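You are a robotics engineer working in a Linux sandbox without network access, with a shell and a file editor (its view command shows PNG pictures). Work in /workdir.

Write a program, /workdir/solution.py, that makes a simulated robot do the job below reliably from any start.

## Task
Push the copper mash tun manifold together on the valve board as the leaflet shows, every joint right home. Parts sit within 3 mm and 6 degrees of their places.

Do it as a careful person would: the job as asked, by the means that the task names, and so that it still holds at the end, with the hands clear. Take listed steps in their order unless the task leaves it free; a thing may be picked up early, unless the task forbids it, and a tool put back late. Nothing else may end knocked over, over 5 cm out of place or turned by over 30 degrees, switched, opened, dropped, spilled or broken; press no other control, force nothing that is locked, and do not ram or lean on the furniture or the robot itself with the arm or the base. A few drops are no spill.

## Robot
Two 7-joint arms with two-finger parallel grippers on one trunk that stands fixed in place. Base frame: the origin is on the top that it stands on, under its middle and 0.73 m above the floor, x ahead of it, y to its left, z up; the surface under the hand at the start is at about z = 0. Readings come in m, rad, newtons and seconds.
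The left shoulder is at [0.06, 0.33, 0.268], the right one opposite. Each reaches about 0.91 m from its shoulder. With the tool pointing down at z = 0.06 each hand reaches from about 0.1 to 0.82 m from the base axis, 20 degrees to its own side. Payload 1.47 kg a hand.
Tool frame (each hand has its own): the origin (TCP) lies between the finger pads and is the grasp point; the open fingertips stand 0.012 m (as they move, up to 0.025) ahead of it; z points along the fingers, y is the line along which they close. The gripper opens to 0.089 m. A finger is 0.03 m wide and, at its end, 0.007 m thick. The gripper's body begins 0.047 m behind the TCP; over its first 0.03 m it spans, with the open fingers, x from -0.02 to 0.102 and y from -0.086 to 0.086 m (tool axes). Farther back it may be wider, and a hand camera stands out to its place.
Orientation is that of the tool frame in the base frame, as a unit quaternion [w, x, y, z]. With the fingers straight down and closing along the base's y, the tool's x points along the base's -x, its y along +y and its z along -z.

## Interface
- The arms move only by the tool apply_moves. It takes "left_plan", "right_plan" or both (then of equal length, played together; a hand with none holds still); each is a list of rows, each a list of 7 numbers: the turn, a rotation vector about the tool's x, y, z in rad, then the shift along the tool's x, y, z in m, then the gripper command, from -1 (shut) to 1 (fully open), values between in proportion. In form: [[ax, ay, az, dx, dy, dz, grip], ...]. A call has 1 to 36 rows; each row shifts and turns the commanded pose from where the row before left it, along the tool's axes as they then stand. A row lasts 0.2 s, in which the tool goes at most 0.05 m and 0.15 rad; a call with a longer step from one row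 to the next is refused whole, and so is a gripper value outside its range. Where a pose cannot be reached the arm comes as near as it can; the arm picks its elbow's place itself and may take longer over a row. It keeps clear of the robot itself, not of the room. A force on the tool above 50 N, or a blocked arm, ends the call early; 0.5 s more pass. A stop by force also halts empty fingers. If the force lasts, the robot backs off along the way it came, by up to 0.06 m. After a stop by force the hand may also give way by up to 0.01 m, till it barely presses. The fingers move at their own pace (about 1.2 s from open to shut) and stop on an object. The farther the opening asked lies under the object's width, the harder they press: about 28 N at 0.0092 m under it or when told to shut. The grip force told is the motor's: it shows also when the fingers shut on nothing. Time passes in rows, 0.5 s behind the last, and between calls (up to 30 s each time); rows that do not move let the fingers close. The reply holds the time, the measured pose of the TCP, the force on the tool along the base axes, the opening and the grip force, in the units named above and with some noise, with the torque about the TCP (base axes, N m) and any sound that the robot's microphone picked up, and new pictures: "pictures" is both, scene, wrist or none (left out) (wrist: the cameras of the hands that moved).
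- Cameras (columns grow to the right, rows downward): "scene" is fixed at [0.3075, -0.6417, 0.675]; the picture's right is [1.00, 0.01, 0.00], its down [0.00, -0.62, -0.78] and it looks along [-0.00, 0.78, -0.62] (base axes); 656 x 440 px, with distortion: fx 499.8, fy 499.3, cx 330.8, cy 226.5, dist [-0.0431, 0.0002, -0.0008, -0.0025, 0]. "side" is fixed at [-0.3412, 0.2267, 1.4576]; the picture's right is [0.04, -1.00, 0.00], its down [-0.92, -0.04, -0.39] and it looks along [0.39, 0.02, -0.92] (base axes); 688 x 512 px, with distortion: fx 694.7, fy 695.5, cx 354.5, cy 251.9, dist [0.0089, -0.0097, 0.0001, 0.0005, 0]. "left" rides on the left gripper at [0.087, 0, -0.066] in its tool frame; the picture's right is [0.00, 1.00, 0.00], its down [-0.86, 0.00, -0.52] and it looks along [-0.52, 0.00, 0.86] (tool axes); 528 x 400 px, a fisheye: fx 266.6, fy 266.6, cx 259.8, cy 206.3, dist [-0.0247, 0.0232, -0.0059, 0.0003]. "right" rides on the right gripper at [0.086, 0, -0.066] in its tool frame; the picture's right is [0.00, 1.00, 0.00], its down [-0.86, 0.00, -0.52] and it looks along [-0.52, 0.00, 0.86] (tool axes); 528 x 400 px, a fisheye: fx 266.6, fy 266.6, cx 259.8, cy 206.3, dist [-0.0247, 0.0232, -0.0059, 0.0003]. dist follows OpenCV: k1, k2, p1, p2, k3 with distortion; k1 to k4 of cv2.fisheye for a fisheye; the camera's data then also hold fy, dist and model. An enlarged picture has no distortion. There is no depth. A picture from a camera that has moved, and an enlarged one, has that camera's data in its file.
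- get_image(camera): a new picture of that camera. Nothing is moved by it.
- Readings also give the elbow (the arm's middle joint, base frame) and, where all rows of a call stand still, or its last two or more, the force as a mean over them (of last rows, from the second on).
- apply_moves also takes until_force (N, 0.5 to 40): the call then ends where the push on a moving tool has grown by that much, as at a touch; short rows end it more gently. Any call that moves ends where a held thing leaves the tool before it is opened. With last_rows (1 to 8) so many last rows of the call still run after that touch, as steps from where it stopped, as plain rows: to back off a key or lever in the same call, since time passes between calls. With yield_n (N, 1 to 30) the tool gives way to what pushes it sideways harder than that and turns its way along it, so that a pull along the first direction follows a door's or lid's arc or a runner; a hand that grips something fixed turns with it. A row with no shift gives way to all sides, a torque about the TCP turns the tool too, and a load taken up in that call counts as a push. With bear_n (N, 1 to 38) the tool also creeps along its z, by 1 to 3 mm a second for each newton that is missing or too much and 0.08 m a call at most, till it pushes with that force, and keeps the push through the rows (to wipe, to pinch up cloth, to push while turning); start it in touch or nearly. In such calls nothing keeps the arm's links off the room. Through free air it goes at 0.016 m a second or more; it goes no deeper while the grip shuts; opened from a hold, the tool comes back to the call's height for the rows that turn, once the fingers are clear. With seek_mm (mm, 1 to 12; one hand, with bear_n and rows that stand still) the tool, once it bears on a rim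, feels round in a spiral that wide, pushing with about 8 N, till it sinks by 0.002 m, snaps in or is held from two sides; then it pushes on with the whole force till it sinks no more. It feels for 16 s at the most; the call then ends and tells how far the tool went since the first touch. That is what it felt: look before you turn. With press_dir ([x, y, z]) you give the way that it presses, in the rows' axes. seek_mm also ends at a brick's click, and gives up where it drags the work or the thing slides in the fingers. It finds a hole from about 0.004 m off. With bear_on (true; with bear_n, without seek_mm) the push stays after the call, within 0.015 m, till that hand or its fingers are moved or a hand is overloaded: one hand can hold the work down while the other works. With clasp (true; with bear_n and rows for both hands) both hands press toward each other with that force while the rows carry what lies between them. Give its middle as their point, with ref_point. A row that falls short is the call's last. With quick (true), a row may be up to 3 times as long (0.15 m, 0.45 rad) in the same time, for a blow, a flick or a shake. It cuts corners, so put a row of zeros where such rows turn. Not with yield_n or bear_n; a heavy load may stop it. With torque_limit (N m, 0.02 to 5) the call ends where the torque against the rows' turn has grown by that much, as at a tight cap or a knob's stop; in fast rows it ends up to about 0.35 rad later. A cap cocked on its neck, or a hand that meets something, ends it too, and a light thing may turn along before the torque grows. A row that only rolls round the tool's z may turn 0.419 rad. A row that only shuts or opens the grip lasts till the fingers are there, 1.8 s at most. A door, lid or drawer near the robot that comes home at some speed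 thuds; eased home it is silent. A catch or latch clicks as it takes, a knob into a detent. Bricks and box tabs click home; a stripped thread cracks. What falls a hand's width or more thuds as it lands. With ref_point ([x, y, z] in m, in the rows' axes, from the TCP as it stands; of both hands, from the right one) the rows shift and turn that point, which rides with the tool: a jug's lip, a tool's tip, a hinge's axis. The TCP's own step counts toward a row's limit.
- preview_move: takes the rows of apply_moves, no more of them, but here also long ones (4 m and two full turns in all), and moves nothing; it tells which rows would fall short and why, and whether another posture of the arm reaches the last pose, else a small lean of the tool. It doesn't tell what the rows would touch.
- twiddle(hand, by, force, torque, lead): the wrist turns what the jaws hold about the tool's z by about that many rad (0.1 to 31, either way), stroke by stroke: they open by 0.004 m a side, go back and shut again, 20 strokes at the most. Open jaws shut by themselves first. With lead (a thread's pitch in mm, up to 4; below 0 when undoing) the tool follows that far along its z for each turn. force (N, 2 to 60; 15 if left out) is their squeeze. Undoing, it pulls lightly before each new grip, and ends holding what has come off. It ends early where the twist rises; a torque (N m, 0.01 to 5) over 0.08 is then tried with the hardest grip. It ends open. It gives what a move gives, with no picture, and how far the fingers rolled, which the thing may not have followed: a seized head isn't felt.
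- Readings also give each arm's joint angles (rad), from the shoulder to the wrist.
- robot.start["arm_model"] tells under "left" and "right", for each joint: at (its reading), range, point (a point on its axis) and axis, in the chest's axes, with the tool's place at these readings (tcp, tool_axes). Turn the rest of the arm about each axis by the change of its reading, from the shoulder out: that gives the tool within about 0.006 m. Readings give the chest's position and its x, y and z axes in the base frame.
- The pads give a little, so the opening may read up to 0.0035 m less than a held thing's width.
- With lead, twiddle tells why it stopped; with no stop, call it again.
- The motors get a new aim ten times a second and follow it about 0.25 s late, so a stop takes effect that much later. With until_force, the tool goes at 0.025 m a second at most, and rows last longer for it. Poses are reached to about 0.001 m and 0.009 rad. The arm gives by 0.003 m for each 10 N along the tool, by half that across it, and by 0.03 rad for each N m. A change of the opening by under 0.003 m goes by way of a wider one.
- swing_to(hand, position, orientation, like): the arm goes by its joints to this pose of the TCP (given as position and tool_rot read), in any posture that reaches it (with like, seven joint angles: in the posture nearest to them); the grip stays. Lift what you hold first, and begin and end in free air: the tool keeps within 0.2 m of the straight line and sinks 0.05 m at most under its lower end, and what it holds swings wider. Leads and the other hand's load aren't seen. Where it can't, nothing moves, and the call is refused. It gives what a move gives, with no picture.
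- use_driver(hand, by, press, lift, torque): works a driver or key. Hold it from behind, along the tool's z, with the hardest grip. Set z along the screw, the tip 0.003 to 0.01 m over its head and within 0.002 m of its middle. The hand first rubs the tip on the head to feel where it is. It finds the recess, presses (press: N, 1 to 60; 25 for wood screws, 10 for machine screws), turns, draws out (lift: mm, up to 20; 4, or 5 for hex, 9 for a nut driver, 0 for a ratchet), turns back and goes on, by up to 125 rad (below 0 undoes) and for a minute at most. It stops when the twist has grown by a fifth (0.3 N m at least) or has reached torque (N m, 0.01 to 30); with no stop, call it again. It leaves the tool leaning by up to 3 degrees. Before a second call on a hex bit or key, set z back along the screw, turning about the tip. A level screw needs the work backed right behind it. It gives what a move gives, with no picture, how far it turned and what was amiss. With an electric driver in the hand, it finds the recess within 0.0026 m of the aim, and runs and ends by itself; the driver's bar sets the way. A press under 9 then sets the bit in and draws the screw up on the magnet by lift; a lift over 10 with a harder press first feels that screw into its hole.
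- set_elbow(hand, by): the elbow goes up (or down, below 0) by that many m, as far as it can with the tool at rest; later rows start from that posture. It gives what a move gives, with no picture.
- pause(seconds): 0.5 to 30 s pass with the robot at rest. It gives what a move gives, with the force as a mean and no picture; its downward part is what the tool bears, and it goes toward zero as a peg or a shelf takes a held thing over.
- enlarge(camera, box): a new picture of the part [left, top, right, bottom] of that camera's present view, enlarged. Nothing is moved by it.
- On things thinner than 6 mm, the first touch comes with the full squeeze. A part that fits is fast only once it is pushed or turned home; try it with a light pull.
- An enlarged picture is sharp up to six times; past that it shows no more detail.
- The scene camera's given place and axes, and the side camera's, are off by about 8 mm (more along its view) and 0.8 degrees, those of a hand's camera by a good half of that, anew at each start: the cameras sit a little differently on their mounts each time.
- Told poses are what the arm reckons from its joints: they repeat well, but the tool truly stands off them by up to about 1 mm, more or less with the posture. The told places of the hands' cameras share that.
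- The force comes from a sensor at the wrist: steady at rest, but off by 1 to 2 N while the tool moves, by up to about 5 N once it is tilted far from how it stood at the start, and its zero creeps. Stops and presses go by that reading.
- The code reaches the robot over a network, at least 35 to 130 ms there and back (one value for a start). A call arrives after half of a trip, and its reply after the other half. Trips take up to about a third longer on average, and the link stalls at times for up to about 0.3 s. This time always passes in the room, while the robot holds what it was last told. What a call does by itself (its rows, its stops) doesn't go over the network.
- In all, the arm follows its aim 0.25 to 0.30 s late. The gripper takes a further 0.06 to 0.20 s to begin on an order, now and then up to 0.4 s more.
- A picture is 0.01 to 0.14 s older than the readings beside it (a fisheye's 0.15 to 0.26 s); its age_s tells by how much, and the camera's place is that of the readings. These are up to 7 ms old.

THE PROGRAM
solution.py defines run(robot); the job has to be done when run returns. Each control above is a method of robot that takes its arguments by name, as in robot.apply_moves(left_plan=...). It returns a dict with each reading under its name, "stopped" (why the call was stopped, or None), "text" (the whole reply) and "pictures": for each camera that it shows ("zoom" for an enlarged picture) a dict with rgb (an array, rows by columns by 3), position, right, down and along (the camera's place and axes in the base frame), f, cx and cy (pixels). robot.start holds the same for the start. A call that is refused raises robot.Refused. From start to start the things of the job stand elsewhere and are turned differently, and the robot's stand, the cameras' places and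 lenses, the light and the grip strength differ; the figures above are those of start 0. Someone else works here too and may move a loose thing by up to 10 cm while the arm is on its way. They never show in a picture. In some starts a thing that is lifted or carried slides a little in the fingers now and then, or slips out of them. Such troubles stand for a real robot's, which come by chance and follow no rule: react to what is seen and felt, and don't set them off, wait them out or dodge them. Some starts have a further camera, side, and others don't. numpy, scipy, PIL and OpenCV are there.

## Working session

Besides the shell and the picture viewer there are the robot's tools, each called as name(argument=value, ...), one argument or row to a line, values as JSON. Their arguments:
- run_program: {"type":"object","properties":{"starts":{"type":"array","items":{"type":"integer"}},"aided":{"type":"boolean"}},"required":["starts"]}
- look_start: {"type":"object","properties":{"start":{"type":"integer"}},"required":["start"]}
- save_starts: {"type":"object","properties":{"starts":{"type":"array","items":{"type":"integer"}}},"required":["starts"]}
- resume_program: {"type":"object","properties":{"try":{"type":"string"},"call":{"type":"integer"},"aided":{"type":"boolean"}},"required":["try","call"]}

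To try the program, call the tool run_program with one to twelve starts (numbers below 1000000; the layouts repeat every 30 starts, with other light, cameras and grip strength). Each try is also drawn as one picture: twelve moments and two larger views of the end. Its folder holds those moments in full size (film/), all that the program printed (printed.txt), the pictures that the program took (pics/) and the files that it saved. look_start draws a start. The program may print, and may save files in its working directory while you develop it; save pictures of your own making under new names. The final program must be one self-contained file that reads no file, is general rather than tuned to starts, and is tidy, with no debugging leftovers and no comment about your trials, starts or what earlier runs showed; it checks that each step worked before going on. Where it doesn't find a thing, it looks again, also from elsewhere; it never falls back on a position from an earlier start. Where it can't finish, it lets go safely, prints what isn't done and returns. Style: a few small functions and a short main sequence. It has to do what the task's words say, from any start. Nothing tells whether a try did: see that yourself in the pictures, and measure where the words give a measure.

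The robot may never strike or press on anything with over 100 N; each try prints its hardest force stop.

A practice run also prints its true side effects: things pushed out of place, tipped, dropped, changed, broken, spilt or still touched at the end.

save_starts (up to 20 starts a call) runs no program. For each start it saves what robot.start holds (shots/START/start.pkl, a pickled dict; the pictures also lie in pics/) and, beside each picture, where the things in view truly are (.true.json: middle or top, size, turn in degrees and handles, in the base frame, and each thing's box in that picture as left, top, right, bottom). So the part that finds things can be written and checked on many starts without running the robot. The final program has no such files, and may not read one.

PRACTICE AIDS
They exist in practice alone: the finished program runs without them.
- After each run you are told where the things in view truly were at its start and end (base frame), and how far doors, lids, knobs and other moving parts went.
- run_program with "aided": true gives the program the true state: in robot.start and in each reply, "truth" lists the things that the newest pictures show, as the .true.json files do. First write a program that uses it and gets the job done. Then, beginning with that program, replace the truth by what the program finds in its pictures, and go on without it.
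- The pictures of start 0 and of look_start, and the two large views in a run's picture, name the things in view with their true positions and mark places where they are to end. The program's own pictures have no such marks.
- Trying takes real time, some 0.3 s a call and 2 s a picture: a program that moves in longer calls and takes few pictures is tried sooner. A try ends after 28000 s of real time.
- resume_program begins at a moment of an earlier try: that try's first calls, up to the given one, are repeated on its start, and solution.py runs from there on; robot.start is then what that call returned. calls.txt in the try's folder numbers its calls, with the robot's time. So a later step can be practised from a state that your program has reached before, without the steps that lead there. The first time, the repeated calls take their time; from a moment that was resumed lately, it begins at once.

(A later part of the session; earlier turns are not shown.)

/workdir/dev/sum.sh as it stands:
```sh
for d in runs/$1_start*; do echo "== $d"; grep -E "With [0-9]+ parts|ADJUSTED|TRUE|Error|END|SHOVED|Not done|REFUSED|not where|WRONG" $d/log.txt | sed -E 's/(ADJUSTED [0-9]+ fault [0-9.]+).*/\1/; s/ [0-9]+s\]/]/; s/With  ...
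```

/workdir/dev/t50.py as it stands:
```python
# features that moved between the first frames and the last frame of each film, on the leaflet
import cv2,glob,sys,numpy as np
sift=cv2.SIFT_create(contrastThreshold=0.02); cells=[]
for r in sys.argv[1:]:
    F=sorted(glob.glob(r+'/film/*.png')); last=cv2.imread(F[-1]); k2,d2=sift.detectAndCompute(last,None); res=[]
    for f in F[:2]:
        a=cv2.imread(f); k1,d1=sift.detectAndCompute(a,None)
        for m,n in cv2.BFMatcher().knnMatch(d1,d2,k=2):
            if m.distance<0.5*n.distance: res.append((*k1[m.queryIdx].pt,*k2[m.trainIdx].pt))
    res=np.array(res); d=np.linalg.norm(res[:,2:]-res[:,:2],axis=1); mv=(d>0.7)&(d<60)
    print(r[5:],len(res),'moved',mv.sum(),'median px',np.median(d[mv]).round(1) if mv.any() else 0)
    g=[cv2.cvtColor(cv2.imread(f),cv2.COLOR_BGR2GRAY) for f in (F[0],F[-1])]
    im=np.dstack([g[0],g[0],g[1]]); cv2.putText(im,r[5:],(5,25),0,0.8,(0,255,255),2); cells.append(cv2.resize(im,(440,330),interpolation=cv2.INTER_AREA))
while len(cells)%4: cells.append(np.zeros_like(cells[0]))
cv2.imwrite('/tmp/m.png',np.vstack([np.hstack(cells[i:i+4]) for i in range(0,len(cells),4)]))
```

```bash
cd /workdir && sh dev/sum.sh 039; python3 dev/t50.py runs/039_* | tr '\n' ';'; echo; grep -E "ADJUSTED|FINISHED|JOINED (2|3|4|6|8|9) " runs/039_start73/log.txt | cut -c1-330
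```

```text
== runs/039_start15
[850] ADJUSTED 10 fault 6.3 [878] ADJUSTED 10 fault 2.2 [1180] ADJUSTED 2 fault 0.8 [1224] ADJUSTED 13 fault 1.9 [1261] TRUE errors [0.6 1.2 1.9 1.2 1.5 1.1 1.6 1.3 1.8 1.7 1.4 0.4 0.7 0.4 0.7] worst 1.9 [1262] END real 1737 cpu 152;
== runs/039_start20
[179] #1 a finger landed on something. [343] #3 a finger landed on something. [566] #5 the short pipe has slipped. [879] #9 the drilled pipe has slipped. [1358] ADJUSTED 4 fault 0.3 [1386] ADJUSTED 6 fault 1.4 [1435] TRUE errors [0.6 1.1 0.5 0.7 0.5 0.7 1.5 1.4 1.1 1.1 1.2 0.7 0.6 0.6 0.9] worst 1.5 [1436] END real 1943 cpu 190;
== runs/039_start50
[539] #6 the elbow has slipped. [866] #10 the drilled pipe catches on the rim. [1173] #14 the stop end has slipped. [1225] The stop end is not where it was seen. [1235] The stop end is not where it was seen. [1310] #14 the stop end has slid in the fingers. [1437] ADJUSTED 2 fault 1.1 [1469] ADJUSTED 6 fault 0.8 [1497] ADJUSTED 11 fault 1.3 [1529] ADJUSTED 13 fault 1.1 [1585] ADJUSTED 13 fault 1.7 [1622] TRUE errors [1.2 1.1 1.  1.2 0.5 1.3 0.7 1.1 1.6 1.1 1.2 0.8 0.7 1.3 1.1] worst 1.6 [1623] END real 2179 cpu 202;
== runs/039_start51
[114] #0 the left arm would meet the robot itself. [177] #0 the tee catches on the rim. [227] #0 the tee catches on the rim. [277] #0 the tee catches on the rim. [447] #2 the tee has slipped. [663] #5 a finger landed on something. [682] #5 a finger landed on something. [1051] ADJUSTED 9 fault 1.0 [1062] #10 the drilled pipe does not lie as it seemed to. [1436] ADJUSTED 6 fault 1.2 [1472] ADJUSTED 13 fault 1.5 [1509] TRUE errors [1.3 1.2 1.8 2.  1.4 1.9 1.8 1.2 1.7 1.2 2.2 0.7 0.2 0.5 1.2] worst 2.2 [1510] END real 2494 cpu 474;
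== runs/039_start56
[529]   REF [531]   REF [531] #6 the left hand cannot get there. [591] ADJUSTED 5 fault 3.0 [619]   REF [621]   REF [621] #6 the left hand cannot get there. [683] ADJUSTED 5 fault 0.8 [1229] ADJUSTED 12 fault 3.3 [1403] ADJUSTED 4 fault 0.5 [1438] ADJUSTED 12 fault 0.7 [1468] ADJUSTED 14 fault 2.1 [1508] ADJUSTED 11 fault 1.6 [1542] ADJUSTED 14 fault 0.9 [1575] TRUE errors [0.5 0.8 0.5 1.  0.5 1.3 0.7 1.5 1.4 1.1 1.1 1.6 1.6 1.4 0.5] worst 1.6 [1576] END real 2246 cpu 292;
== runs/039_start58
[175]   REF [177]   REF [177] #1 the left hand cannot get there. [697] #8 the drilled pipe has slipped. [846] #9 the drilled pipe has slipped. [956]   REF [1256] ADJUSTED 4 fault 0.1 [1355] ADJUSTED 2 fault 1.4 [1381] ADJUSTED 4 fault 2.9 [1409] ADJUSTED 6 fault 0.4 [1435] ADJUSTED 11 fault 0.8 [1463] ADJUSTED 12 fault 2.5 [1491] ADJUSTED 13 fault 2.1 [1543] ADJUSTED 12 fault 1.2 [1599] ADJUSTED 12 fault 1.2 [1627] ADJUSTED 13 fault 2.5 [1667] ADJUSTED 4 fault 2.4 [1707] ADJUSTED 13 fault 2.5 [1744] TRUE errors [0.5 1.  1.2 1.4 1.6 1.1 1.2 1.2 1.4 1.2 1.5 0.9 1.2 0.9 1.1] worst 1.6 [1745] END real 2410 cpu 250;
== runs/039_start71
[780] #10 the drilled pipe does not lie as it seemed to. [1140] ADJUSTED 0 fault 0.9 [1167] ADJUSTED 2 fault 0.9 [1224] TRUE errors [0.6 1.9 2.2 1.5 0.7 0.8 0.6 1.5 1.7 1.3 1.1 1.4 0.2 0.5 1. ] worst 2.2 [1225] END real 1821 cpu 191;
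== runs/039_start73
[188] #1 the short pipe has slipped. [858] #10 the drilled pipe catches on the rim. [1126] #13 the stop end has slid in the fingers. [1310] ADJUSTED 0 fault 0.6 [1340] ADJUSTED 4 fault 1.1 [1368] ADJUSTED 6 fault 1.1 [1408] ADJUSTED 14 fault 0.8 [1444] ADJUSTED 4 fault 1.1 [1497] TRUE errors [1.1 1.7 1.8 1.4 0.9 1.  0.6 1.5 2.2 1.4 1.3 1.  1.5 0.5 0.9] worst 2.2 [1498] END real 2043 cpu 188;
039_start15 435 moved 29 median px 1.0;039_start20 396 moved 46 median px 1.2;039_start50 562 moved 44 median px 1.1;039_start51 386 moved 34 median px 1.3;039_start56 246 moved 11 median px 1.5;039_start58 300 moved 39 median px 1.7;039_start71 409 moved 23 median px 0.9;039_start73 441 moved 32 median px 1.1;
[340 474s] JOINED 2 right 1 0.96 0:[2.1 -0.3]T[1.7 0.4] 2:[0.6 -0.5]T[1.6 -0.1]
[405 558s] JOINED 3 right 1 1.11 0:[2.1 -0.3]T[1.7 0.4] 2:[0.6 -0.1]T[1.7 -0.1] 3:[-0.8 0.3]T[-0.5 0.8]
[471 646s] JOINED 4 right 1 0.96 0:[2.1 -0.3]T[1.5 0.3] 2:[0.5 -0. ]T[1.4 -0.1] 4:[0.7 0.4]T[1.3 0.6]
[603 818s] JOINED 6 right 1 0.96 0:[2.1 -0.3]T[1.5 0.3] 2:[0.5 -0. ]T[1.5 -0.1] 4:[1.2 0.1]T[2.4 -0.3] 6:[2. -0.8]T[2.7 -0.4]
[734 1009s] JOINED 8 right 1 1.17 0:[0. -0.6]T[1.4 -0.9] 2:[-0.3 -1.2]T[1.5 -1. ] 4:[1.2 0.1]T[1.2 -0.2] 6:[2. -0.8]T[1.4 0.2] 7:[-0.2 -0.5]T[1.1 -0.6] 8:[-1.5 -0.2]T[1. -0.7]
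[802 1105s] JOINED 9 right 1 1.17 0:[0. -0.6]T[1.5 -0.8] 2:[-0.3 -1.2]T[1.6 -1. ] 4:[0.1 -1.7]T[1.4 -1.3] 6:[2. -0.8]T[1.4 -0.9] 7:[-0.2 -0.5]T[1. -0.5] 8:[-1.5 -0.2]T[1. -0.7] 9:[0.3 -1. ]T[0.9 -1. ]
[1310 1774s] ADJUSTED 0 fault 0.6 0:[-0.1 -0.6]T[0.8 -0.7] 2:[0.2 -1.4]T[1.8 -1.1] 4:[0.2 -1.7]T[2.1 -3.5] 6:[0.4 -9.3]T[1.7 -9.1] 11:[0. -1.3]T[-0.1 -0.8] 12:[0.4 -1.3]T[0.8 -1.2] 13:[-0.8 -1.6]T[-0.2 -1.7] 14:[0.6 -3.5]T[0.8 -4. ]
[1340 1804s] ADJUSTED 4 fault 1.1 0:[-0.1 -0.6]T[0.5 -0.9] 2:[-0.4 -1.2]T[1.4 -1. ] 4:[0.4 -1.1]T[1.2 -1.1] 6:[0.4 -9.3]T[1.3 -4.6] 11:[0. -1.3]T[0.2 -1.1] 12:[0.4 -1.3]T[1.1 -1.1] 13:[-0.8 -1.6]T[0.1 -1.3] 14:[0.6 -3.5]T[1.1 -3.4]
[1368 1838s] ADJUSTED 6 fault 1.1 0:[-0.1 -0.6]T[0.7 -0.8] 2:[-0.4 -1.2]T[1.6 -1.1] 4:[0.8 -1.8]T[1.6 -1.4] 6:[-0.3 -0.2]T[0.6 -0.3] 11:[0. -1.3]T[-0. -0.9] 12:[0.4 -1.3]T[0.9 -1.2] 13:[-0.8 -1.6]T[-0.1 -1.5] 14:[0.6 -3.5]T[0.8 -1.8]
[1408 1874s] ADJUSTED 14 fault 0.8 0:[-0.1 -0.6]T[0.7 -0.8] 2:[-0.4 -1.2]T[1.7 -1.1] 4:[0.8 -1.8]T[1.6 -1.4] 6:[-0.2 -0. ]T[0.6 -0.3] 11:[0.1 -1.1]T[-0. -0.9] 12:[0.5 -1.4]T[0.9 -1.2] 13:[-1. -0.9]T[-0.2 -1.6] 14:[0.8 0. ]T[0.7 0.1]
[1444 1908s] ADJUSTED 4 fault 1.1 0:[1.2 -0.8]T[0.5 -0.9] 2:[-0.6 -1.1]T[1.3 -1. ] 4:[-0.4 1. ]T[0.3 0.9] 6:[-0.2 -0. ]T[0.3 0.2] 11:[0.1 -1.1]T[0.2 -1.1] 12:[0.5 -1.4]T[1.2 -1.1] 13:[-1. -0.9]T[0.1 -0.3] 14:[0.8 0. ]T[1. 0.7]
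[1496 1952s] FINISHED 0:[1.5 -0.6]T[0.6 -0.8] 2:[0.1 -1.3]T[1.4 -1. ] 4:[-0.3 0.7]T[0.4 0.7] 6:[-0.4 -0. ]T[0.5 -0.1] 11:[-0.1 -1.4]T[0.1 -1. ] 12:[0.9 -1.3]T[1. -1.2] 13:[-0.4 -1.1]T[-0.1 -0.5] 14:[1.1 -0. ]T[0.8 0.3]
```

View /workdir/runs/039_start73/film/11_1955s.png

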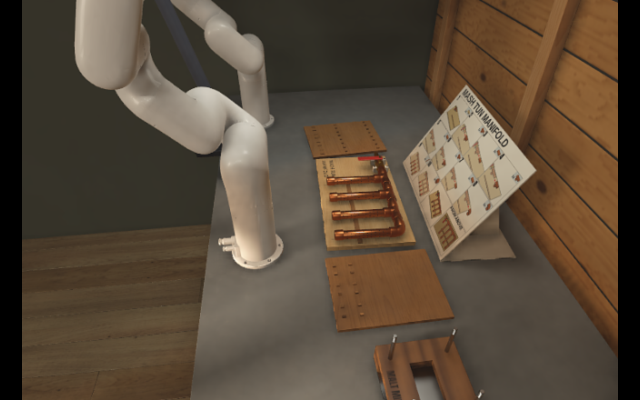

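```bash
cd /workdir && rm -rf src_bak9 && cp -r src src_bak9 && cat src/[0-9]*.py > solution.py && python3 -m py_compile solution.py && cp solution.py final_v2.py && md5sum solution.py && awk 'length>120' solution.py; diff final_v1.py final_v2.py | grep -c '^>' ; python3 -m pyflakes solution.py 2>&1 | head
```

```text
a16be3827f0c3841e421987be3ceda82  solution.py
54
python3.13: No module named pyflakes
```

run_program(
  starts=[200,201,202,203,204,205,206,207,208,209,210,211],
)

```text
start 200: the program ran to its end; ended at 2008 s after 1529 calls; force stops 0; side effects: none; picture: runs/040_start200/film.png
truly, at the start (base frame, m): valve board middle [0.346, -0.055, 0.028], turned -90.0 degrees; drilled pipe middle [0.226, 0.231, 0.02], turned 79.0 degrees; stop end middle [0.194, 0.287, 0.014], turned -1.0 degrees; drilled pipe middle [0.55, 0.354, 0.011], turned 22.0 degrees; stop end middle [0.279, 0.295, 0.023], turned -173.0 degrees; drilled pipe middle [0.307, 0.48, 0.011], turned -139.0 degrees; stop end middle [0.475, 0.482, 0.014], turned -71.0 degrees; drilled pipe middle [0.388, 0.201, 0.02], turned -90.0 degrees; stop end middle [0.151, 0.14, 0.014], turned 155.0 degrees; copper tee middle [0.326, -0.336, 0.023], turned 77.0 degrees; short pipe middle [0.401, -0.274, 0.011], turned 0.0 degrees; copper tee middle [0.361, -0.483, 0.023], turned -43.0 degrees; short pipe middle [0.145, -0.091, 0.011], turned -100.0 degrees; copper tee middle [0.608, -0.372, 0.014], turned -57.0 degrees; short pipe middle [0.506, -0.41, 0.011], turned -120.0 degrees; copper elbow middle [0.244, -0.493, 0.023], turned 36.0 degrees
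truly, at the end (base frame, m): valve board middle [0.346, -0.055, 0.028], turned -90.0 degrees; drilled pipe middle [0.337, -0.075, 0.03], turned -90.0 degrees; stop end middle [0.268, -0.075, 0.031], turned -90.0 degrees; drilled pipe middle [0.337, -0.15, 0.03], turned -90.0 degrees; stop end middle [0.267, -0.15, 0.031], turned -90.0 degrees; drilled pipe middle [0.336, -0.225, 0.03], turned 89.0 degrees; stop end middle [0.268, -0.225, 0.031], turned -90.0 degrees; drilled pipe middle [0.336, -0.001, 0.03], turned 90.0 degrees; stop end middle [0.268, -0.001, 0.031], turned -90.0 degrees; copper tee middle [0.417, 0.0, 0.031], turned -90.0 degrees; short pipe middle [0.426, -0.038, 0.03], turned 91.0 degrees; copper tee middle [0.417, -0.15, 0.031], turned -90.0 degrees; short pipe middle [0.426, -0.112, 0.03], turned 90.0 degrees; copper tee middle [0.417, -0.075, 0.031], turned -90.0 degrees; short pipe middle [0.426, -0.188, 0.03], turned -92.0 degrees; copper elbow middle [0.417, -0.216, 0.031], turned -90.0 degrees
With 4 parts fitted: the tee catches on the rim.
With 7 parts fitted: the drilled pipe catches on the rim.
The manifold is together, with every part measured at its place.

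start 201: the program ran to its end; ended at 2425 s after 1675 calls; force stops 0; side effects: none; picture: runs/040_start201/film.png
truly, at the start (base frame, m): valve board middle [0.271, 0.053, 0.028], turned 83.0 degrees; drilled pipe middle [0.388, 0.457, 0.02], turned -90.0 degrees; stop end middle [0.284, 0.473, 0.023], turned 60.0 degrees; drilled pipe middle [0.15, 0.495, 0.011], turned -148.0 degrees; stop end middle [0.544, 0.512, 0.014], turned 96.0 degrees; drilled pipe middle [0.388, 0.353, 0.02], turned -90.0 degrees; stop end middle [0.321, 0.409, 0.023], turned 42.0 degrees; drilled pipe middle [0.388, 0.301, 0.02], turned -90.0 degrees; stop end middle [0.481, 0.217, 0.014], turned -171.0 degrees; copper tee middle [0.087, -0.22, 0.014], turned 31.0 degrees; short pipe middle [0.515, -0.303, 0.011], turned 51.0 degrees; copper tee middle [0.334, -0.359, 0.023], turned -43.0 degrees; short pipe middle [0.595, -0.241, 0.011], turned 93.0 degrees; copper tee middle [0.44, -0.26, 0.023], turned 153.0 degrees; short pipe middle [0.419, -0.407, 0.011], turned -155.0 degrees; copper elbow middle [0.317, -0.245, 0.023], turned -88.0 degrees
truly, at the end (base frame, m): valve board middle [0.271, 0.053, 0.028], turned 83.0 degrees; drilled pipe middle [0.292, 0.147, 0.03], turned 83.0 degrees; stop end middle [0.361, 0.139, 0.031], turned 83.0 degrees; drilled pipe middle [0.301, 0.221, 0.03], turned -96.0 degrees; stop end middle [0.369, 0.213, 0.031], turned 84.0 degrees; drilled pipe middle [0.282, 0.072, 0.03], turned 84.0 degrees; stop end middle [0.352, 0.064, 0.031], turned 83.0 degrees; drilled pipe middle [0.274, -0.002, 0.03], turned 84.0 degrees; stop end middle [0.343, -0.009, 0.031], turned 83.0 degrees; copper tee middle [0.202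, 0.081, 0.031], turned 84.0 degrees; short pipe middle [0.189, 0.045, 0.03], turned -97.0 degrees; copper tee middle [0.212, 0.156, 0.031], turned 83.0 degrees; short pipe middle [0.198, 0.119, 0.03], turned -99.0 degrees; copper tee middle [0.193, 0.007, 0.031], turned 83.0 degrees; short pipe middle [0.208, 0.194, 0.03], turned 83.0 degrees; copper elbow middle [0.22, 0.221, 0.031], turned 83.0 degrees
With 0 parts fitted: the left arm would meet the robot itself.
With 0 parts fitted: the tee catches on the rim.
With 0 parts fitted: the tee catches on the rim.
With 0 parts fitted: the tee catches on the rim.
With 0 parts fitted: the tee catches on the rim.
The short pipe is not where it was seen.
With 5 parts fitted: a finger landed on something.
With 8 parts fitted: the drilled pipe catches on the rim.
The manifold is together, with every part measured at its place.

start 202: the program ran to its end; ended at 1807 s after 1350 calls; force stops 0; side effects: none; picture: runs/040_start202/film.png
truly, at the start (base frame, m): valve board middle [0.346, -0.155, 0.028], turned -90.0 degrees; drilled pipe middle [0.146, 0.191, 0.011], turned 179.0 degrees; stop end middle [0.327, 0.338, 0.014], turned 89.0 degrees; drilled pipe middle [0.395, 0.198, 0.02], turned -87.0 degrees; stop end middle [0.253, 0.323, 0.014], turned -27.0 degrees; drilled pipe middle [0.44, 0.123, 0.02], turned 92.0 degrees; stop end middle [0.407, 0.33, 0.014], turned -118.0 degrees; drilled pipe middle [0.101, 0.046, 0.011], turned 173.0 degrees; stop end middle [0.166, -0.065, 0.014], turned 135.0 degrees; copper tee middle [0.157, -0.498, 0.014], turned -143.0 degrees; short pipe middle [0.346, -0.609, 0.011], turned -178.0 degrees; copper tee middle [0.401, -0.462, 0.023],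 turned 70.0 degrees; short pipe middle [0.265, -0.581, 0.02], turned -2.0 degrees; copper tee middle [0.563, -0.642, 0.014], turned 81.0 degrees; short pipe middle [0.156, -0.245, 0.011], turned 102.0 degrees; copper elbow middle [0.504, -0.489, 0.014], turned -36.0 degrees
truly, at the end (base frame, m): valve board middle [0.346, -0.155, 0.028], turned -90.0 degrees; drilled pipe middle [0.337, -0.325, 0.03], turned 90.0 degrees; stop end middle [0.266, -0.25, 0.031], turned -90.0 degrees; drilled pipe middle [0.336, -0.25, 0.03], turned -90.0 degrees; stop end middle [0.268, -0.175, 0.031], turned -90.0 degrees; drilled pipe middle [0.336, -0.1, 0.03], turned -90.0 degrees; stop end middle [0.267, -0.325, 0.031], turned -90.0 degrees; drilled pipe middle [0.336, -0.175, 0.03], turned 91.0 degrees; stop end middle [0.267, -0.1, 0.031], turned -90.0 degrees; copper tee middle [0.417, -0.1, 0.031], turned -90.0 degrees; short pipe middle [0.426, -0.288, 0.03], turned 91.0 degrees; copper tee middle [0.417, -0.175, 0.031], turned -90.0 degrees; short pipe middle [0.426, -0.137, 0.03], turned 90.0 degrees; copper tee middle [0.417, -0.25, 0.031], turned -90.0 degrees; short pipe middle [0.426, -0.212, 0.03], turned 90.0 degrees; copper elbow middle [0.418, -0.317, 0.031], turned -91.0 degrees
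With 0 parts fitted: the tee has slipped.
With 0 parts fitted: the tee has slipped.
With 1 parts fitted: the short pipe has slipped.
With 2 parts fitted: the tee does not lie as it seemed to.
The manifold is together, with every part measured at its place.

start 203: the program ran to its end; ended at 1925 s after 1451 calls; force stops 0; side effects: none; picture: runs/040_start203/film.png
truly, at the start (base frame, m): valve board middle [0.346, 0.245, 0.028], turned -90.0 degrees; drilled pipe middle [0.386, 0.656, 0.02], turned -88.0 degrees; stop end middle [0.245, 0.772, 0.014], turned 68.0 degrees; drilled pipe middle [0.388, 0.604, 0.02], turned -88.0 degrees; stop end middle [0.167, 0.483, 0.014], turned -19.0 degrees; drilled pipe middle [0.389, 0.552, 0.02], turned -88.0 degrees; stop end middle [0.166, 0.244, 0.014], turned 116.0 degrees; drilled pipe middle [0.101, 0.548, 0.011], turned -7.0 degrees; stop end middle [0.424, 0.768, 0.014], turned -136.0 degrees; copper tee middle [0.18, 0.074, 0.014], turned 79.0 degrees; short pipe middle [0.184, 0.155, 0.011], turned -25.0 degrees; copper tee middle [0.286, -0.199, 0.02], turned -79.0 degrees; short pipe middle [0.434, -0.207, 0.015], turned 83.0 degrees; copper tee middle [0.397, -0.043, 0.023], turned -127.0 degrees; short pipe middle [0.536, -0.103, 0.011], turned -128.0 degrees; copper elbow middle [0.102, 0.009, 0.014], turned -61.0 degrees
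truly, at the end (base frame, m): valve board middle [0.345, 0.245, 0.028], turned -90.0 degrees; drilled pipe middle [0.335, 0.074, 0.03], turned -89.0 degrees; stop end middle [0.266, 0.149, 0.031], turned -90.0 degrees; drilled pipe middle [0.334, 0.224, 0.03], turned -89.0 degrees; stop end middle [0.266, 0.224, 0.031], turned -89.0 degrees; drilled pipe middle [0.335, 0.3, 0.03], turned -90.0 degrees; stop end middle [0.266, 0.3, 0.031], turned -90.0 degrees; drilled pipe middle [0.335, 0.15, 0.03], turned -90.0 degrees; stop end middle [0.267, 0.073, 0.031], turned -90.0 degrees; copper tee middle [0.415, 0.3, 0.031], turned -91.0 degrees; short pipe middle [0.423, 0.263, 0.03], turned 89.0 degrees; copper tee middle [0.416, 0.15, 0.031], turned -90.0 degrees; short pipe middle [0.423, 0.188, 0.03], turned -88.0 degrees; copper tee middle [0.414, 0.226, 0.031], turned -90.0 degrees; short pipe middle [0.424, 0.113, 0.03], turned 90.0 degrees; copper elbow middle [0.415, 0.085, 0.031], turned -90.0 degrees
With 3 parts fitted: the fingers missed the short pipe.
With 12 parts fitted: the stop end catches on the rim.
With 12 parts fitted: the stop end catches on the rim.
The manifold is together, with every part measured at its place.

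start 204: the program ran to its end; ended at 2320 s after 1669 calls; force stops 0; side effects: none; picture: runs/040_start204/film.png
truly, at the start (base frame, m): valve board middle [0.346, 0.245, 0.028], turned -90.0 degrees; drilled pipe middle [0.501, 0.754, 0.011], turned -67.0 degrees; stop end middle [0.196, 0.704, 0.014], turned 27.0 degrees; drilled pipe middle [0.388, 0.605, 0.02], turned -90.0 degrees; stop end middle [0.348, 0.745, 0.014], turned 15.0 degrees; drilled pipe middle [0.388, 0.553, 0.02], turned -90.0 degrees; stop end middle [0.18, 0.431, 0.014], turned -96.0 degrees; drilled pipe middle [0.388, 0.501, 0.02], turned -90.0 degrees; stop end middle [0.119, 0.536, 0.014], turned 76.0 degrees; copper tee middle [0.358, -0.164, 0.023], turned 142.0 degrees; short pipe middle [0.343, -0.091, 0.02], turned 32.0 degrees; copper tee middle [0.15, 0.028, 0.014], turned -171.0 degrees; short pipe middle [0.265, -0.018, 0.02], turned -72.0 degrees; copper tee middle [0.588, -0.096, 0.014], turned 6.0 degrees; short pipe middle [0.159, -0.107, 0.011], turned 109.0 degrees; copper elbow middle [0.463, -0.078, 0.023], turned -51.0 degrees
truly, at the end (base frame, m): valve board middle [0.346, 0.245, 0.028], turned -90.0 degrees; drilled pipe middle [0.336, 0.074, 0.03], turned 90.0 degrees; stop end middle [0.266, 0.15, 0.031], turned -90.0 degrees; drilled pipe middle [0.336, 0.15, 0.03], turned -90.0 degrees; stop end middle [0.267, 0.075, 0.031], turned -90.0 degrees; drilled pipe middle [0.337, 0.225, 0.03], turned 90.0 degrees; stop end middle [0.267, 0.3, 0.031], turned -90.0 degrees; drilled pipe middle [0.337, 0.3, 0.03], turned 90.0 degrees; stop end middle [0.267, 0.225, 0.031], turned -90.0 degrees; copper tee middle [0.417,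 0.15, 0.031], turned -91.0 degrees; short pipe middle [0.426, 0.188, 0.03], turned 89.0 degrees; copper tee middle [0.417, 0.3, 0.031], turned -90.0 degrees; short pipe middle [0.426, 0.263, 0.03], turned -90.0 degrees; copper tee middle [0.417, 0.225, 0.031], turned -90.0 degrees; short pipe middle [0.425, 0.112, 0.03], turned -90.0 degrees; copper elbow middle [0.416, 0.083, 0.031], turned -90.0 degrees
With 0 parts fitted: the tee does not lie as it seemed to.
With 2 parts fitted: the tee catches on the rim.
With 5 parts fitted: the short pipe has slipped.
With 7 parts fitted: the drilled pipe catches on the rim.
With 10 parts fitted: the drilled pipe has slipped.
With 12 parts fitted: the stop end catches on the rim.
The manifold is together, with every part measured at its place.

start 205: the program ran to its end; ended at 1911 s after 1368 calls; force stops 0; side effects: none; picture: runs/040_start205/film.png
truly, at the start (base frame, m): valve board middle [0.346, 0.054, 0.028], turned -93.0 degrees; drilled pipe middle [0.404, 0.534, 0.011], turned 92.0 degrees; stop end middle [0.124, 0.149, 0.014], turned 127.0 degrees; drilled pipe middle [0.398, 0.415, 0.02], turned -89.0 degrees; stop end middle [0.283, 0.309, 0.023], turned -89.0 degrees; drilled pipe middle [0.215, 0.501, 0.011], turned 118.0 degrees; stop end middle [0.193, 0.309, 0.014], turned 100.0 degrees; drilled pipe middle [0.399, 0.311, 0.02], turned -89.0 degrees; stop end middle [0.419, 0.472, 0.023], turned -106.0 degrees; copper tee middle [0.339, -0.27, 0.023], turned -59.0 degrees; short pipe middle [0.173, 0.03, 0.011], turned -106.0 degrees; copper tee middle [0.554, -0.335, 0.014], turned 49.0 degrees; short pipe middle [0.322, -0.349, 0.02], turned -92.0 degrees; copper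 tee middle [0.434, -0.258, 0.023], turned 38.0 degrees; short pipe middle [0.197, -0.388, 0.011], turned 0.0 degrees; copper elbow middle [0.195, -0.218, 0.014], turned -84.0 degrees
truly, at the end (base frame, m): valve board middle [0.346, 0.054, 0.028], turned -93.0 degrees; drilled pipe middle [0.332, -0.04, 0.03], turned 88.0 degrees; stop end middle [0.269, 0.112, 0.031], turned -92.0 degrees; drilled pipe middle [0.335, 0.035, 0.03], turned -93.0 degrees; stop end middle [0.266, 0.039, 0.031], turned -93.0 degrees; drilled pipe middle [0.329, -0.115, 0.03], turned 87.0 degrees; stop end middle [0.263, -0.038, 0.031], turned -93.0 degrees; drilled pipe middle [0.339, 0.109, 0.03], turned -92.0 degrees; stop end middle [0.259, -0.112, 0.031], turned -93.0 degrees; copper tee middle [0.416, 0.031, 0.031], turned -92.0 degrees; short pipe middle [0.426, 0.068, 0.03], turned -93.0 degrees; copper tee middle [0.413, -0.044, 0.031], turned -93.0 degrees; short pipe middle [0.423, -0.007, 0.03], turned -91.0 degrees; copper tee middle [0.419, 0.106, 0.031], turned -93.0 degrees; short pipe middle [0.42, -0.082, 0.03], turned -94.0 degrees; copper elbow middle [0.409, -0.11, 0.031], turned -93.0 degrees
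With 2 parts fitted: the tee does not lie as it seemed to.
With 9 parts fitted: a finger landed on something.
With 10 parts fitted: a finger landed on something.
The manifold is together, with every part measured at its place.

start 206: the program ran to its end; ended at 2351 s after 1586 calls; force stops 0; side effects: none; picture: runs/040_start206/film.png
truly, at the start (base frame, m): valve board middle [0.296, 0.095, 0.028], turned -90.0 degrees; drilled pipe middle [0.338, 0.507, 0.02], turned -90.0 degrees; stop end middle [0.188, 0.308, 0.014], turned -21.0 degrees; drilled pipe middle [0.179, 0.433, 0.02], turned -174.0 degrees; stop end middle [0.103, 0.118, 0.014], turned -168.0 degrees; drilled pipe middle [0.289, 0.615, 0.011], turned -144.0 degrees; stop end middle [0.047, 0.537, 0.014], turned 128.0 degrees; drilled pipe middle [0.338, 0.351, 0.02], turned -90.0 degrees; stop end middle [0.421, 0.449, 0.023], turned -45.0 degrees; copper tee middle [0.109, -0.155, 0.014], turned -138.0 degrees; short pipe middle [0.454, -0.217, 0.011], turned 97.0 degrees; copper tee middle [0.404, -0.295, 0.023], turned 151.0 degrees; short pipe middle [0.141, 0.03, 0.011], turned 101.0 degrees; copper tee middle [0.305, -0.195, 0.023], turned 69.0 degrees; short pipe middle [0.223, -0.327, 0.02], turned 129.0 degrees; copper elbow middle [0.231, -0.117, 0.018], turned 4.0 degrees
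truly, at the end (base frame, m): valve board middle [0.296, 0.095, 0.028], turned -90.0 degrees; drilled pipe middle [0.287, 0.075, 0.03], turned 90.0 degrees; stop end middle [0.217, -0.075, 0.031], turned 179.0 degrees; drilled pipe middle [0.286, 0.0, 0.03], turned 90.0 degrees; stop end middle [0.217, 0.15, 0.031], turned -90.0 degrees; drilled pipe middle [0.286, -0.075, 0.03], turned 90.0 degrees; stop end middle [0.217, 0.0, 0.031], turned -90.0 degrees; drilled pipe middle [0.286, 0.15, 0.03], turned 90.0 degrees; stop end middle [0.218, 0.075, 0.031], turned -90.0 degrees; copper tee middle [0.367, 0.075, 0.031], turned -89.0 degrees; short pipe middle [0.376, 0.038, 0.03], turned -91.0 degrees; copper tee middle [0.367, 0.0, 0.031], turned -90.0 degrees; short pipe middle [0.376, 0.113, 0.03], turned 91.0 degrees; copper tee middle [0.367, 0.15, 0.031], turned -90.0 degrees; short pipe middle [0.375, -0.038, 0.03], turned -91.0 degrees; copper elbow middle [0.366, -0.066, 0.031], turned -1.0 degrees
With 6 parts fitted: the left hand cannot get there.
With 8 parts fitted: the drilled pipe does not lie as it seemed to.
With 12 parts fitted: the right arm would meet the robot itself.
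With 13 parts fitted: the right arm would meet the robot itself.
With 13 parts fitted: the right arm would meet the robot itself.
With 14 parts fitted: the right arm would meet the robot itself.
With 14 parts fitted: the right arm would meet the robot itself.
The manifold is together, with every part measured at its place.

start 207: the program ran to its end; ended at 1784 s after 1362 calls; force stops 0; side effects: none; picture: runs/040_start207/film.png
truly, at the start (base frame, m): valve board middle [0.348, -0.158, 0.028], turned -88.0 degrees; drilled pipe middle [0.405, 0.249, 0.02], turned -94.0 degrees; stop end middle [0.245, 0.254, 0.023], turned -57.0 degrees; drilled pipe middle [0.401, 0.197, 0.02], turned -94.0 degrees; stop end middle [0.059, 0.221, 0.014], turned 126.0 degrees; drilled pipe middle [0.286, 0.361, 0.011], turned -102.0 degrees; stop end middle [0.132, 0.075, 0.014], turned -25.0 degrees; drilled pipe middle [0.394, 0.093, 0.02], turned -94.0 degrees; stop end middle [0.185, 0.103, 0.014], turned -71.0 degrees; copper tee middle [0.362, -0.439, 0.023], turned 9.0 degrees; short pipe middle [0.173, -0.116, 0.011], turned 147.0 degrees; copper tee middle [0.61, -0.461, 0.014], turned -21.0 degrees; short pipe middle [0.349, -0.592, 0.02], turned -155.0 degrees; copper tee middle [0.435, -0.467, 0.023], turned -90.0 degrees; short pipe middle [0.501, -0.538, 0.011], turned -102.0 degrees; copper elbow middle [0.422, -0.608, 0.023], turned -26.0 degrees
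truly, at the end (base frame, m): valve board middle [0.348, -0.158, 0.028], turned -88.0 degrees; drilled pipe middle [0.34, -0.253, 0.03], turned 92.0 degrees; stop end middle [0.272, -0.255, 0.031], turned -88.0 degrees; drilled pipe middle [0.339, -0.178, 0.03], turned 92.0 degrees; stop end middle [0.274, -0.331, 0.031], turned -88.0 degrees; drilled pipe middle [0.342, -0.329, 0.03], turned 92.0 degrees; stop end middle [0.27, -0.18, 0.031], turned -88.0 degrees; drilled pipe middle [0.337, -0.104, 0.03], turned 92.0 degrees; stop end middle [0.267, -0.106, 0.031], turned -88.0 degrees; copper tee middle [0.417, -0.101, 0.031], turned -88.0 degrees; short pipe middle [0.427, -0.138, 0.03], turned -88.0 degrees; copper tee middle [0.421, -0.251, 0.031], turned -88.0 degrees; short pipe middle [0.43, -0.288, 0.03], turned -90.0 degrees; copper tee middle [0.419, -0.176, 0.031], turned -89.0 degrees; short pipe middle [0.429, -0.213, 0.03], turned -89.0 degrees; copper elbow middle [0.422, -0.317, 0.031], turned -88.0 degrees
With 14 parts fitted: the right hand cannot get there.
The manifold is together, with every part measured at its place.

start 208: the program ran to its end; ended at 1848 s after 1368 calls; force stops 0; side effects: none; picture: runs/040_start208/film.png
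truly, at the start (base frame, m): valve board middle [0.349, -0.016, 0.028], turned -91.0 degrees; drilled pipe middle [0.228, 0.376, 0.02], turned -88.0 degrees; stop end middle [0.166, 0.421, 0.014], turned -109.0 degrees; drilled pipe middle [0.389, 0.321, 0.02], turned -91.0 degrees; stop end middle [0.568, 0.373, 0.014], turned -97.0 degrees; drilled pipe middle [0.288, 0.523, 0.011], turned 100.0 degrees; stop end middle [0.192, 0.135, 0.014], turned 136.0 degrees; drilled pipe middle [0.381, 0.244, 0.02], turned -90.0 degrees; stop end middle [0.507, 0.348, 0.014], turned -120.0 degrees; copper tee middle [0.254, -0.443, 0.021], turned -156.0 degrees; short pipe middle [0.223, -0.316, 0.02], turned -134.0 degrees; copper tee middle [0.445, -0.331, 0.023], turned 82.0 degrees; short pipe middle [0.422, -0.46, 0.011], turned 92.0 degrees; copper tee middle [0.595, -0.403, 0.014], turned 0.0 degrees; short pipe middle [0.133, -0.152, 0.011], turned 145.0 degrees; copper elbow middle [0.481, -0.406, 0.02], turned 175.0 degrees
truly, at the end (base frame, m): valve board middle [0.349, -0.016, 0.028], turned -91.0 degrees; drilled pipe middle [0.339, -0.11, 0.03], turned 90.0 degrees; stop end middle [0.269, -0.11, 0.031], turned -90.0 degrees; drilled pipe middle [0.338, -0.035, 0.03], turned 90.0 degrees; stop end middle [0.268, -0.184, 0.031], turned -90.0 degrees; drilled pipe middle [0.336, -0.185, 0.03], turned 89.0 degrees; stop end middle [0.27, 0.04, 0.031], turned -91.0 degrees; drilled pipe middle [0.34, 0.04, 0.03], turned -90.0 degrees; stop end middle [0.269, -0.035, 0.031], turned -90.0 degrees; copper tee middle [0.419, -0.111, 0.031], turned -91.0 degrees; short pipe middle [0.428, -0.073, 0.03], turned 93.0 degrees; copper tee middle [0.42, 0.039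, 0.031], turned -91.0 degrees; short pipe middle [0.427, -0.149, 0.03], turned 86.0 degrees; copper tee middle [0.419, -0.035, 0.031], turned -91.0 degrees; short pipe middle [0.428, 0.002, 0.03], turned 89.0 degrees; copper elbow middle [0.417, -0.177, 0.031], turned -91.0 degrees
With 13 parts fitted: the stop end catches on the rim.
The manifold is together, with every part measured at its place.

start 209: the program ran to its end; ended at 1875 s after 1424 calls; force stops 0; side effects: none; picture: runs/040_start209/film.png
truly, at the start (base frame, m): valve board middle [0.336, -0.246, 0.028], turned -89.0 degrees; drilled pipe middle [0.064, 0.137, 0.011], turned -61.0 degrees; stop end middle [0.2, 0.046, 0.014], turned -60.0 degrees; drilled pipe middle [0.388, 0.105, 0.02], turned -90.0 degrees; stop end middle [0.376, 0.236, 0.014], turned 156.0 degrees; drilled pipe middle [0.388, 0.053, 0.02], turned -90.0 degrees; stop end middle [0.514, 0.063, 0.014], turned -50.0 degrees; drilled pipe middle [0.117, -0.104, 0.011], turned -3.0 degrees; stop end middle [0.49, -0.093, 0.014], turned 10.0 degrees; copper tee middle [0.324, -0.561, 0.023], turned 125.0 degrees; short pipe middle [0.498, -0.571, 0.011], turned 127.0 degrees; copper tee middle [0.351, -0.673, 0.023], turned 32.0 degrees; short pipe middle [0.238, -0.492, 0.02], turned -28.0 degrees; copper tee middle [0.596, -0.597, 0.014], turned -102.0 degrees; short pipe middle [0.195, -0.727, 0.011], turned 150.0 degrees; copper elbow middle [0.417, -0.508, 0.023], turned 172.0 degrees
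truly, at the end (base frame, m): valve board middle [0.336, -0.245, 0.028], turned -89.0 degrees; drilled pipe middle [0.329, -0.416, 0.03], turned -89.0 degrees; stop end middle [0.256, -0.192, 0.031], turned -89.0 degrees; drilled pipe middle [0.327, -0.341, 0.03], turned -89.0 degrees; stop end middle [0.259, -0.418, 0.031], turned -89.0 degrees; drilled pipe middle [0.327, -0.267, 0.03], turned 91.0 degrees; stop end middle [0.258, -0.342, 0.031], turned -90.0 degrees; drilled pipe middle [0.326, -0.191, 0.03], turned -89.0 degrees; stop end middle [0.258, -0.268, 0.031], turned -89.0 degrees; copper tee middle [0.407, -0.19, 0.031], turned -89.0 degrees; short pipe middle [0.416, -0.302, 0.03], turned -90.0 degrees; copper tee middle [0.408, -0.34, 0.031], turned -90.0 degrees; short pipe middle [0.416, -0.227, 0.03], turned -91.0 degrees; copper tee middle [0.407, -0.265, 0.031], turned -89.0 degrees; short pipe middle [0.417, -0.377, 0.03], turned 92.0 degrees; copper elbow middle [0.409, -0.406, 0.031], turned -89.0 degrees
The manifold is together, with every part measured at its place.

start 210: the program ran to its end; ended at 1972 s after 1536 calls; force stops 0; side effects: none; picture: runs/040_start210/film.png
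truly, at the start (base frame, m): valve board middle [0.346, 0.245, 0.028], turned -90.0 degrees; drilled pipe middle [0.402, 0.748, 0.011], turned 76.0 degrees; stop end middle [0.515, 0.548, 0.014], turned -62.0 degrees; drilled pipe middle [0.388, 0.605, 0.02], turned -90.0 degrees; stop end middle [0.133, 0.502, 0.014], turned -32.0 degrees; drilled pipe middle [0.388, 0.553, 0.02], turned -90.0 degrees; stop end middle [0.25, 0.733, 0.014], turned 50.0 degrees; drilled pipe middle [0.173, 0.55, 0.011], turned 167.0 degrees; stop end middle [0.204, 0.661, 0.014], turned 33.0 degrees; copper tee middle [0.347, 0.012, 0.023], turned -173.0 degrees; short pipe middle [0.374, -0.128, 0.02], turned 80.0 degrees; copper tee middle [0.144, -0.183, 0.014], turned 18.0 degrees; short pipe middle [0.124, 0.176, 0.011], turned 151.0 degrees; copper tee middle [0.143, 0.03, 0.014], turned -76.0 degrees; short pipe middle [0.51, -0.086, 0.011], turned -7.0 degrees; copper elbow middle [0.346, -0.208, 0.017], turned -125.0 degrees
truly, at the end (base frame, m): valve board middle [0.346, 0.245, 0.028], turned -90.0 degrees; drilled pipe middle [0.336, 0.075, 0.03], turned -90.0 degrees; stop end middle [0.266, 0.3, 0.031], turned -90.0 degrees; drilled pipe middle [0.337, 0.15, 0.03], turned 90.0 degrees; stop end middle [0.268, 0.075, 0.031], turned -90.0 degrees; drilled pipe middle [0.336, 0.299, 0.03], turned -90.0 degrees; stop end middle [0.266, 0.15, 0.031], turned -89.0 degrees; drilled pipe middle [0.337, 0.225, 0.03], turned -90.0 degrees; stop end middle [0.268, 0.224, 0.031], turned -90.0 degrees; copper tee middle [0.417, 0.299, 0.031], turned -90.0 degrees; short pipe middle [0.426, 0.112, 0.03], turned -92.0 degrees; copper tee middle [0.417, 0.15, 0.031], turned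 -89.0 degrees; short pipe middle [0.426, 0.262, 0.03], turned 90.0 degrees; copper tee middle [0.417, 0.225, 0.031], turned -90.0 degrees; short pipe middle [0.426, 0.188, 0.03], turned 90.0 degrees; copper elbow middle [0.417, 0.083, 0.031], turned 0.0 degrees
With 10 parts fitted: the drilled pipe does not lie as it seemed to.
With 13 parts fitted: the stop end catches on the rim.
The manifold is together, with every part measured at its place.

start 211: the program ran to its end; ended at 1700 s after 1262 calls; force stops 0; side effects: none; picture: runs/040_start211/film.png
truly, at the start (base frame, m): valve board middle [0.346, 0.345, 0.028], turned -90.0 degrees; drilled pipe middle [0.402, 0.747, 0.02], turned -86.0 degrees; stop end middle [0.477, 0.703, 0.023], turned 172.0 degrees; drilled pipe middle [0.061, 0.673, 0.011], turned 17.0 degrees; stop end middle [0.549, 0.722, 0.014], turned -126.0 degrees; drilled pipe middle [0.242, 0.875, 0.011], turned -50.0 degrees; stop end middle [0.18, 0.463, 0.014], turned 123.0 degrees; drilled pipe middle [0.412, 0.591, 0.02], turned -86.0 degrees; stop end middle [0.461, 0.853, 0.014], turned -158.0 degrees; copper tee middle [0.357, 0.063, 0.023], turned -90.0 degrees; short pipe middle [0.504, 0.09, 0.011], turned 50.0 degrees; copper tee middle [0.142, 0.251, 0.014], turned -31.0 degrees; short pipe middle [0.512, -0.078, 0.011], turned -171.0 degrees; copper tee middle [0.109, 0.139, 0.014], turned -125.0 degrees; short pipe middle [0.173, -0.111, 0.011], turned 28.0 degrees; copper elbow middle [0.34, -0.07, 0.023], turned 66.0 degrees
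truly, at the end (base frame, m): valve board middle [0.346, 0.345, 0.028], turned -90.0 degrees; drilled pipe middle [0.337, 0.325, 0.03], turned -90.0 degrees; stop end middle [0.267, 0.325, 0.031], turned -90.0 degrees; drilled pipe middle [0.337, 0.251, 0.03], turned -90.0 degrees; stop end middle [0.267, 0.25, 0.031], turned -90.0 degrees; drilled pipe middle [0.336, 0.175, 0.03], turned -90.0 degrees; stop end middle [0.267, 0.4, 0.031], turned -90.0 degrees; drilled pipe middle [0.336, 0.4, 0.03], turned 90.0 degrees; stop end middle [0.267, 0.175, 0.031], turned -90.0 degrees; copper tee middle [0.417, 0.325, 0.031], turned -90.0 degrees; short pipe middle [0.425, 0.363, 0.03], turned 91.0 degrees; copper tee middle [0.417, 0.4, 0.031], turned -90.0 degrees; short pipe middle [0.426, 0.288, 0.03], turned 90.0 degrees; copper tee middle [0.417, 0.251, 0.031], turned -90.0 degrees; short pipe middle [0.426, 0.213, 0.03], turned 89.0 degrees; copper elbow middle [0.417, 0.184, 0.031], turned -89.0 degrees
With 7 parts fitted: the drilled pipe catches on the rim.
The manifold is together, with every part measured at its place.
```

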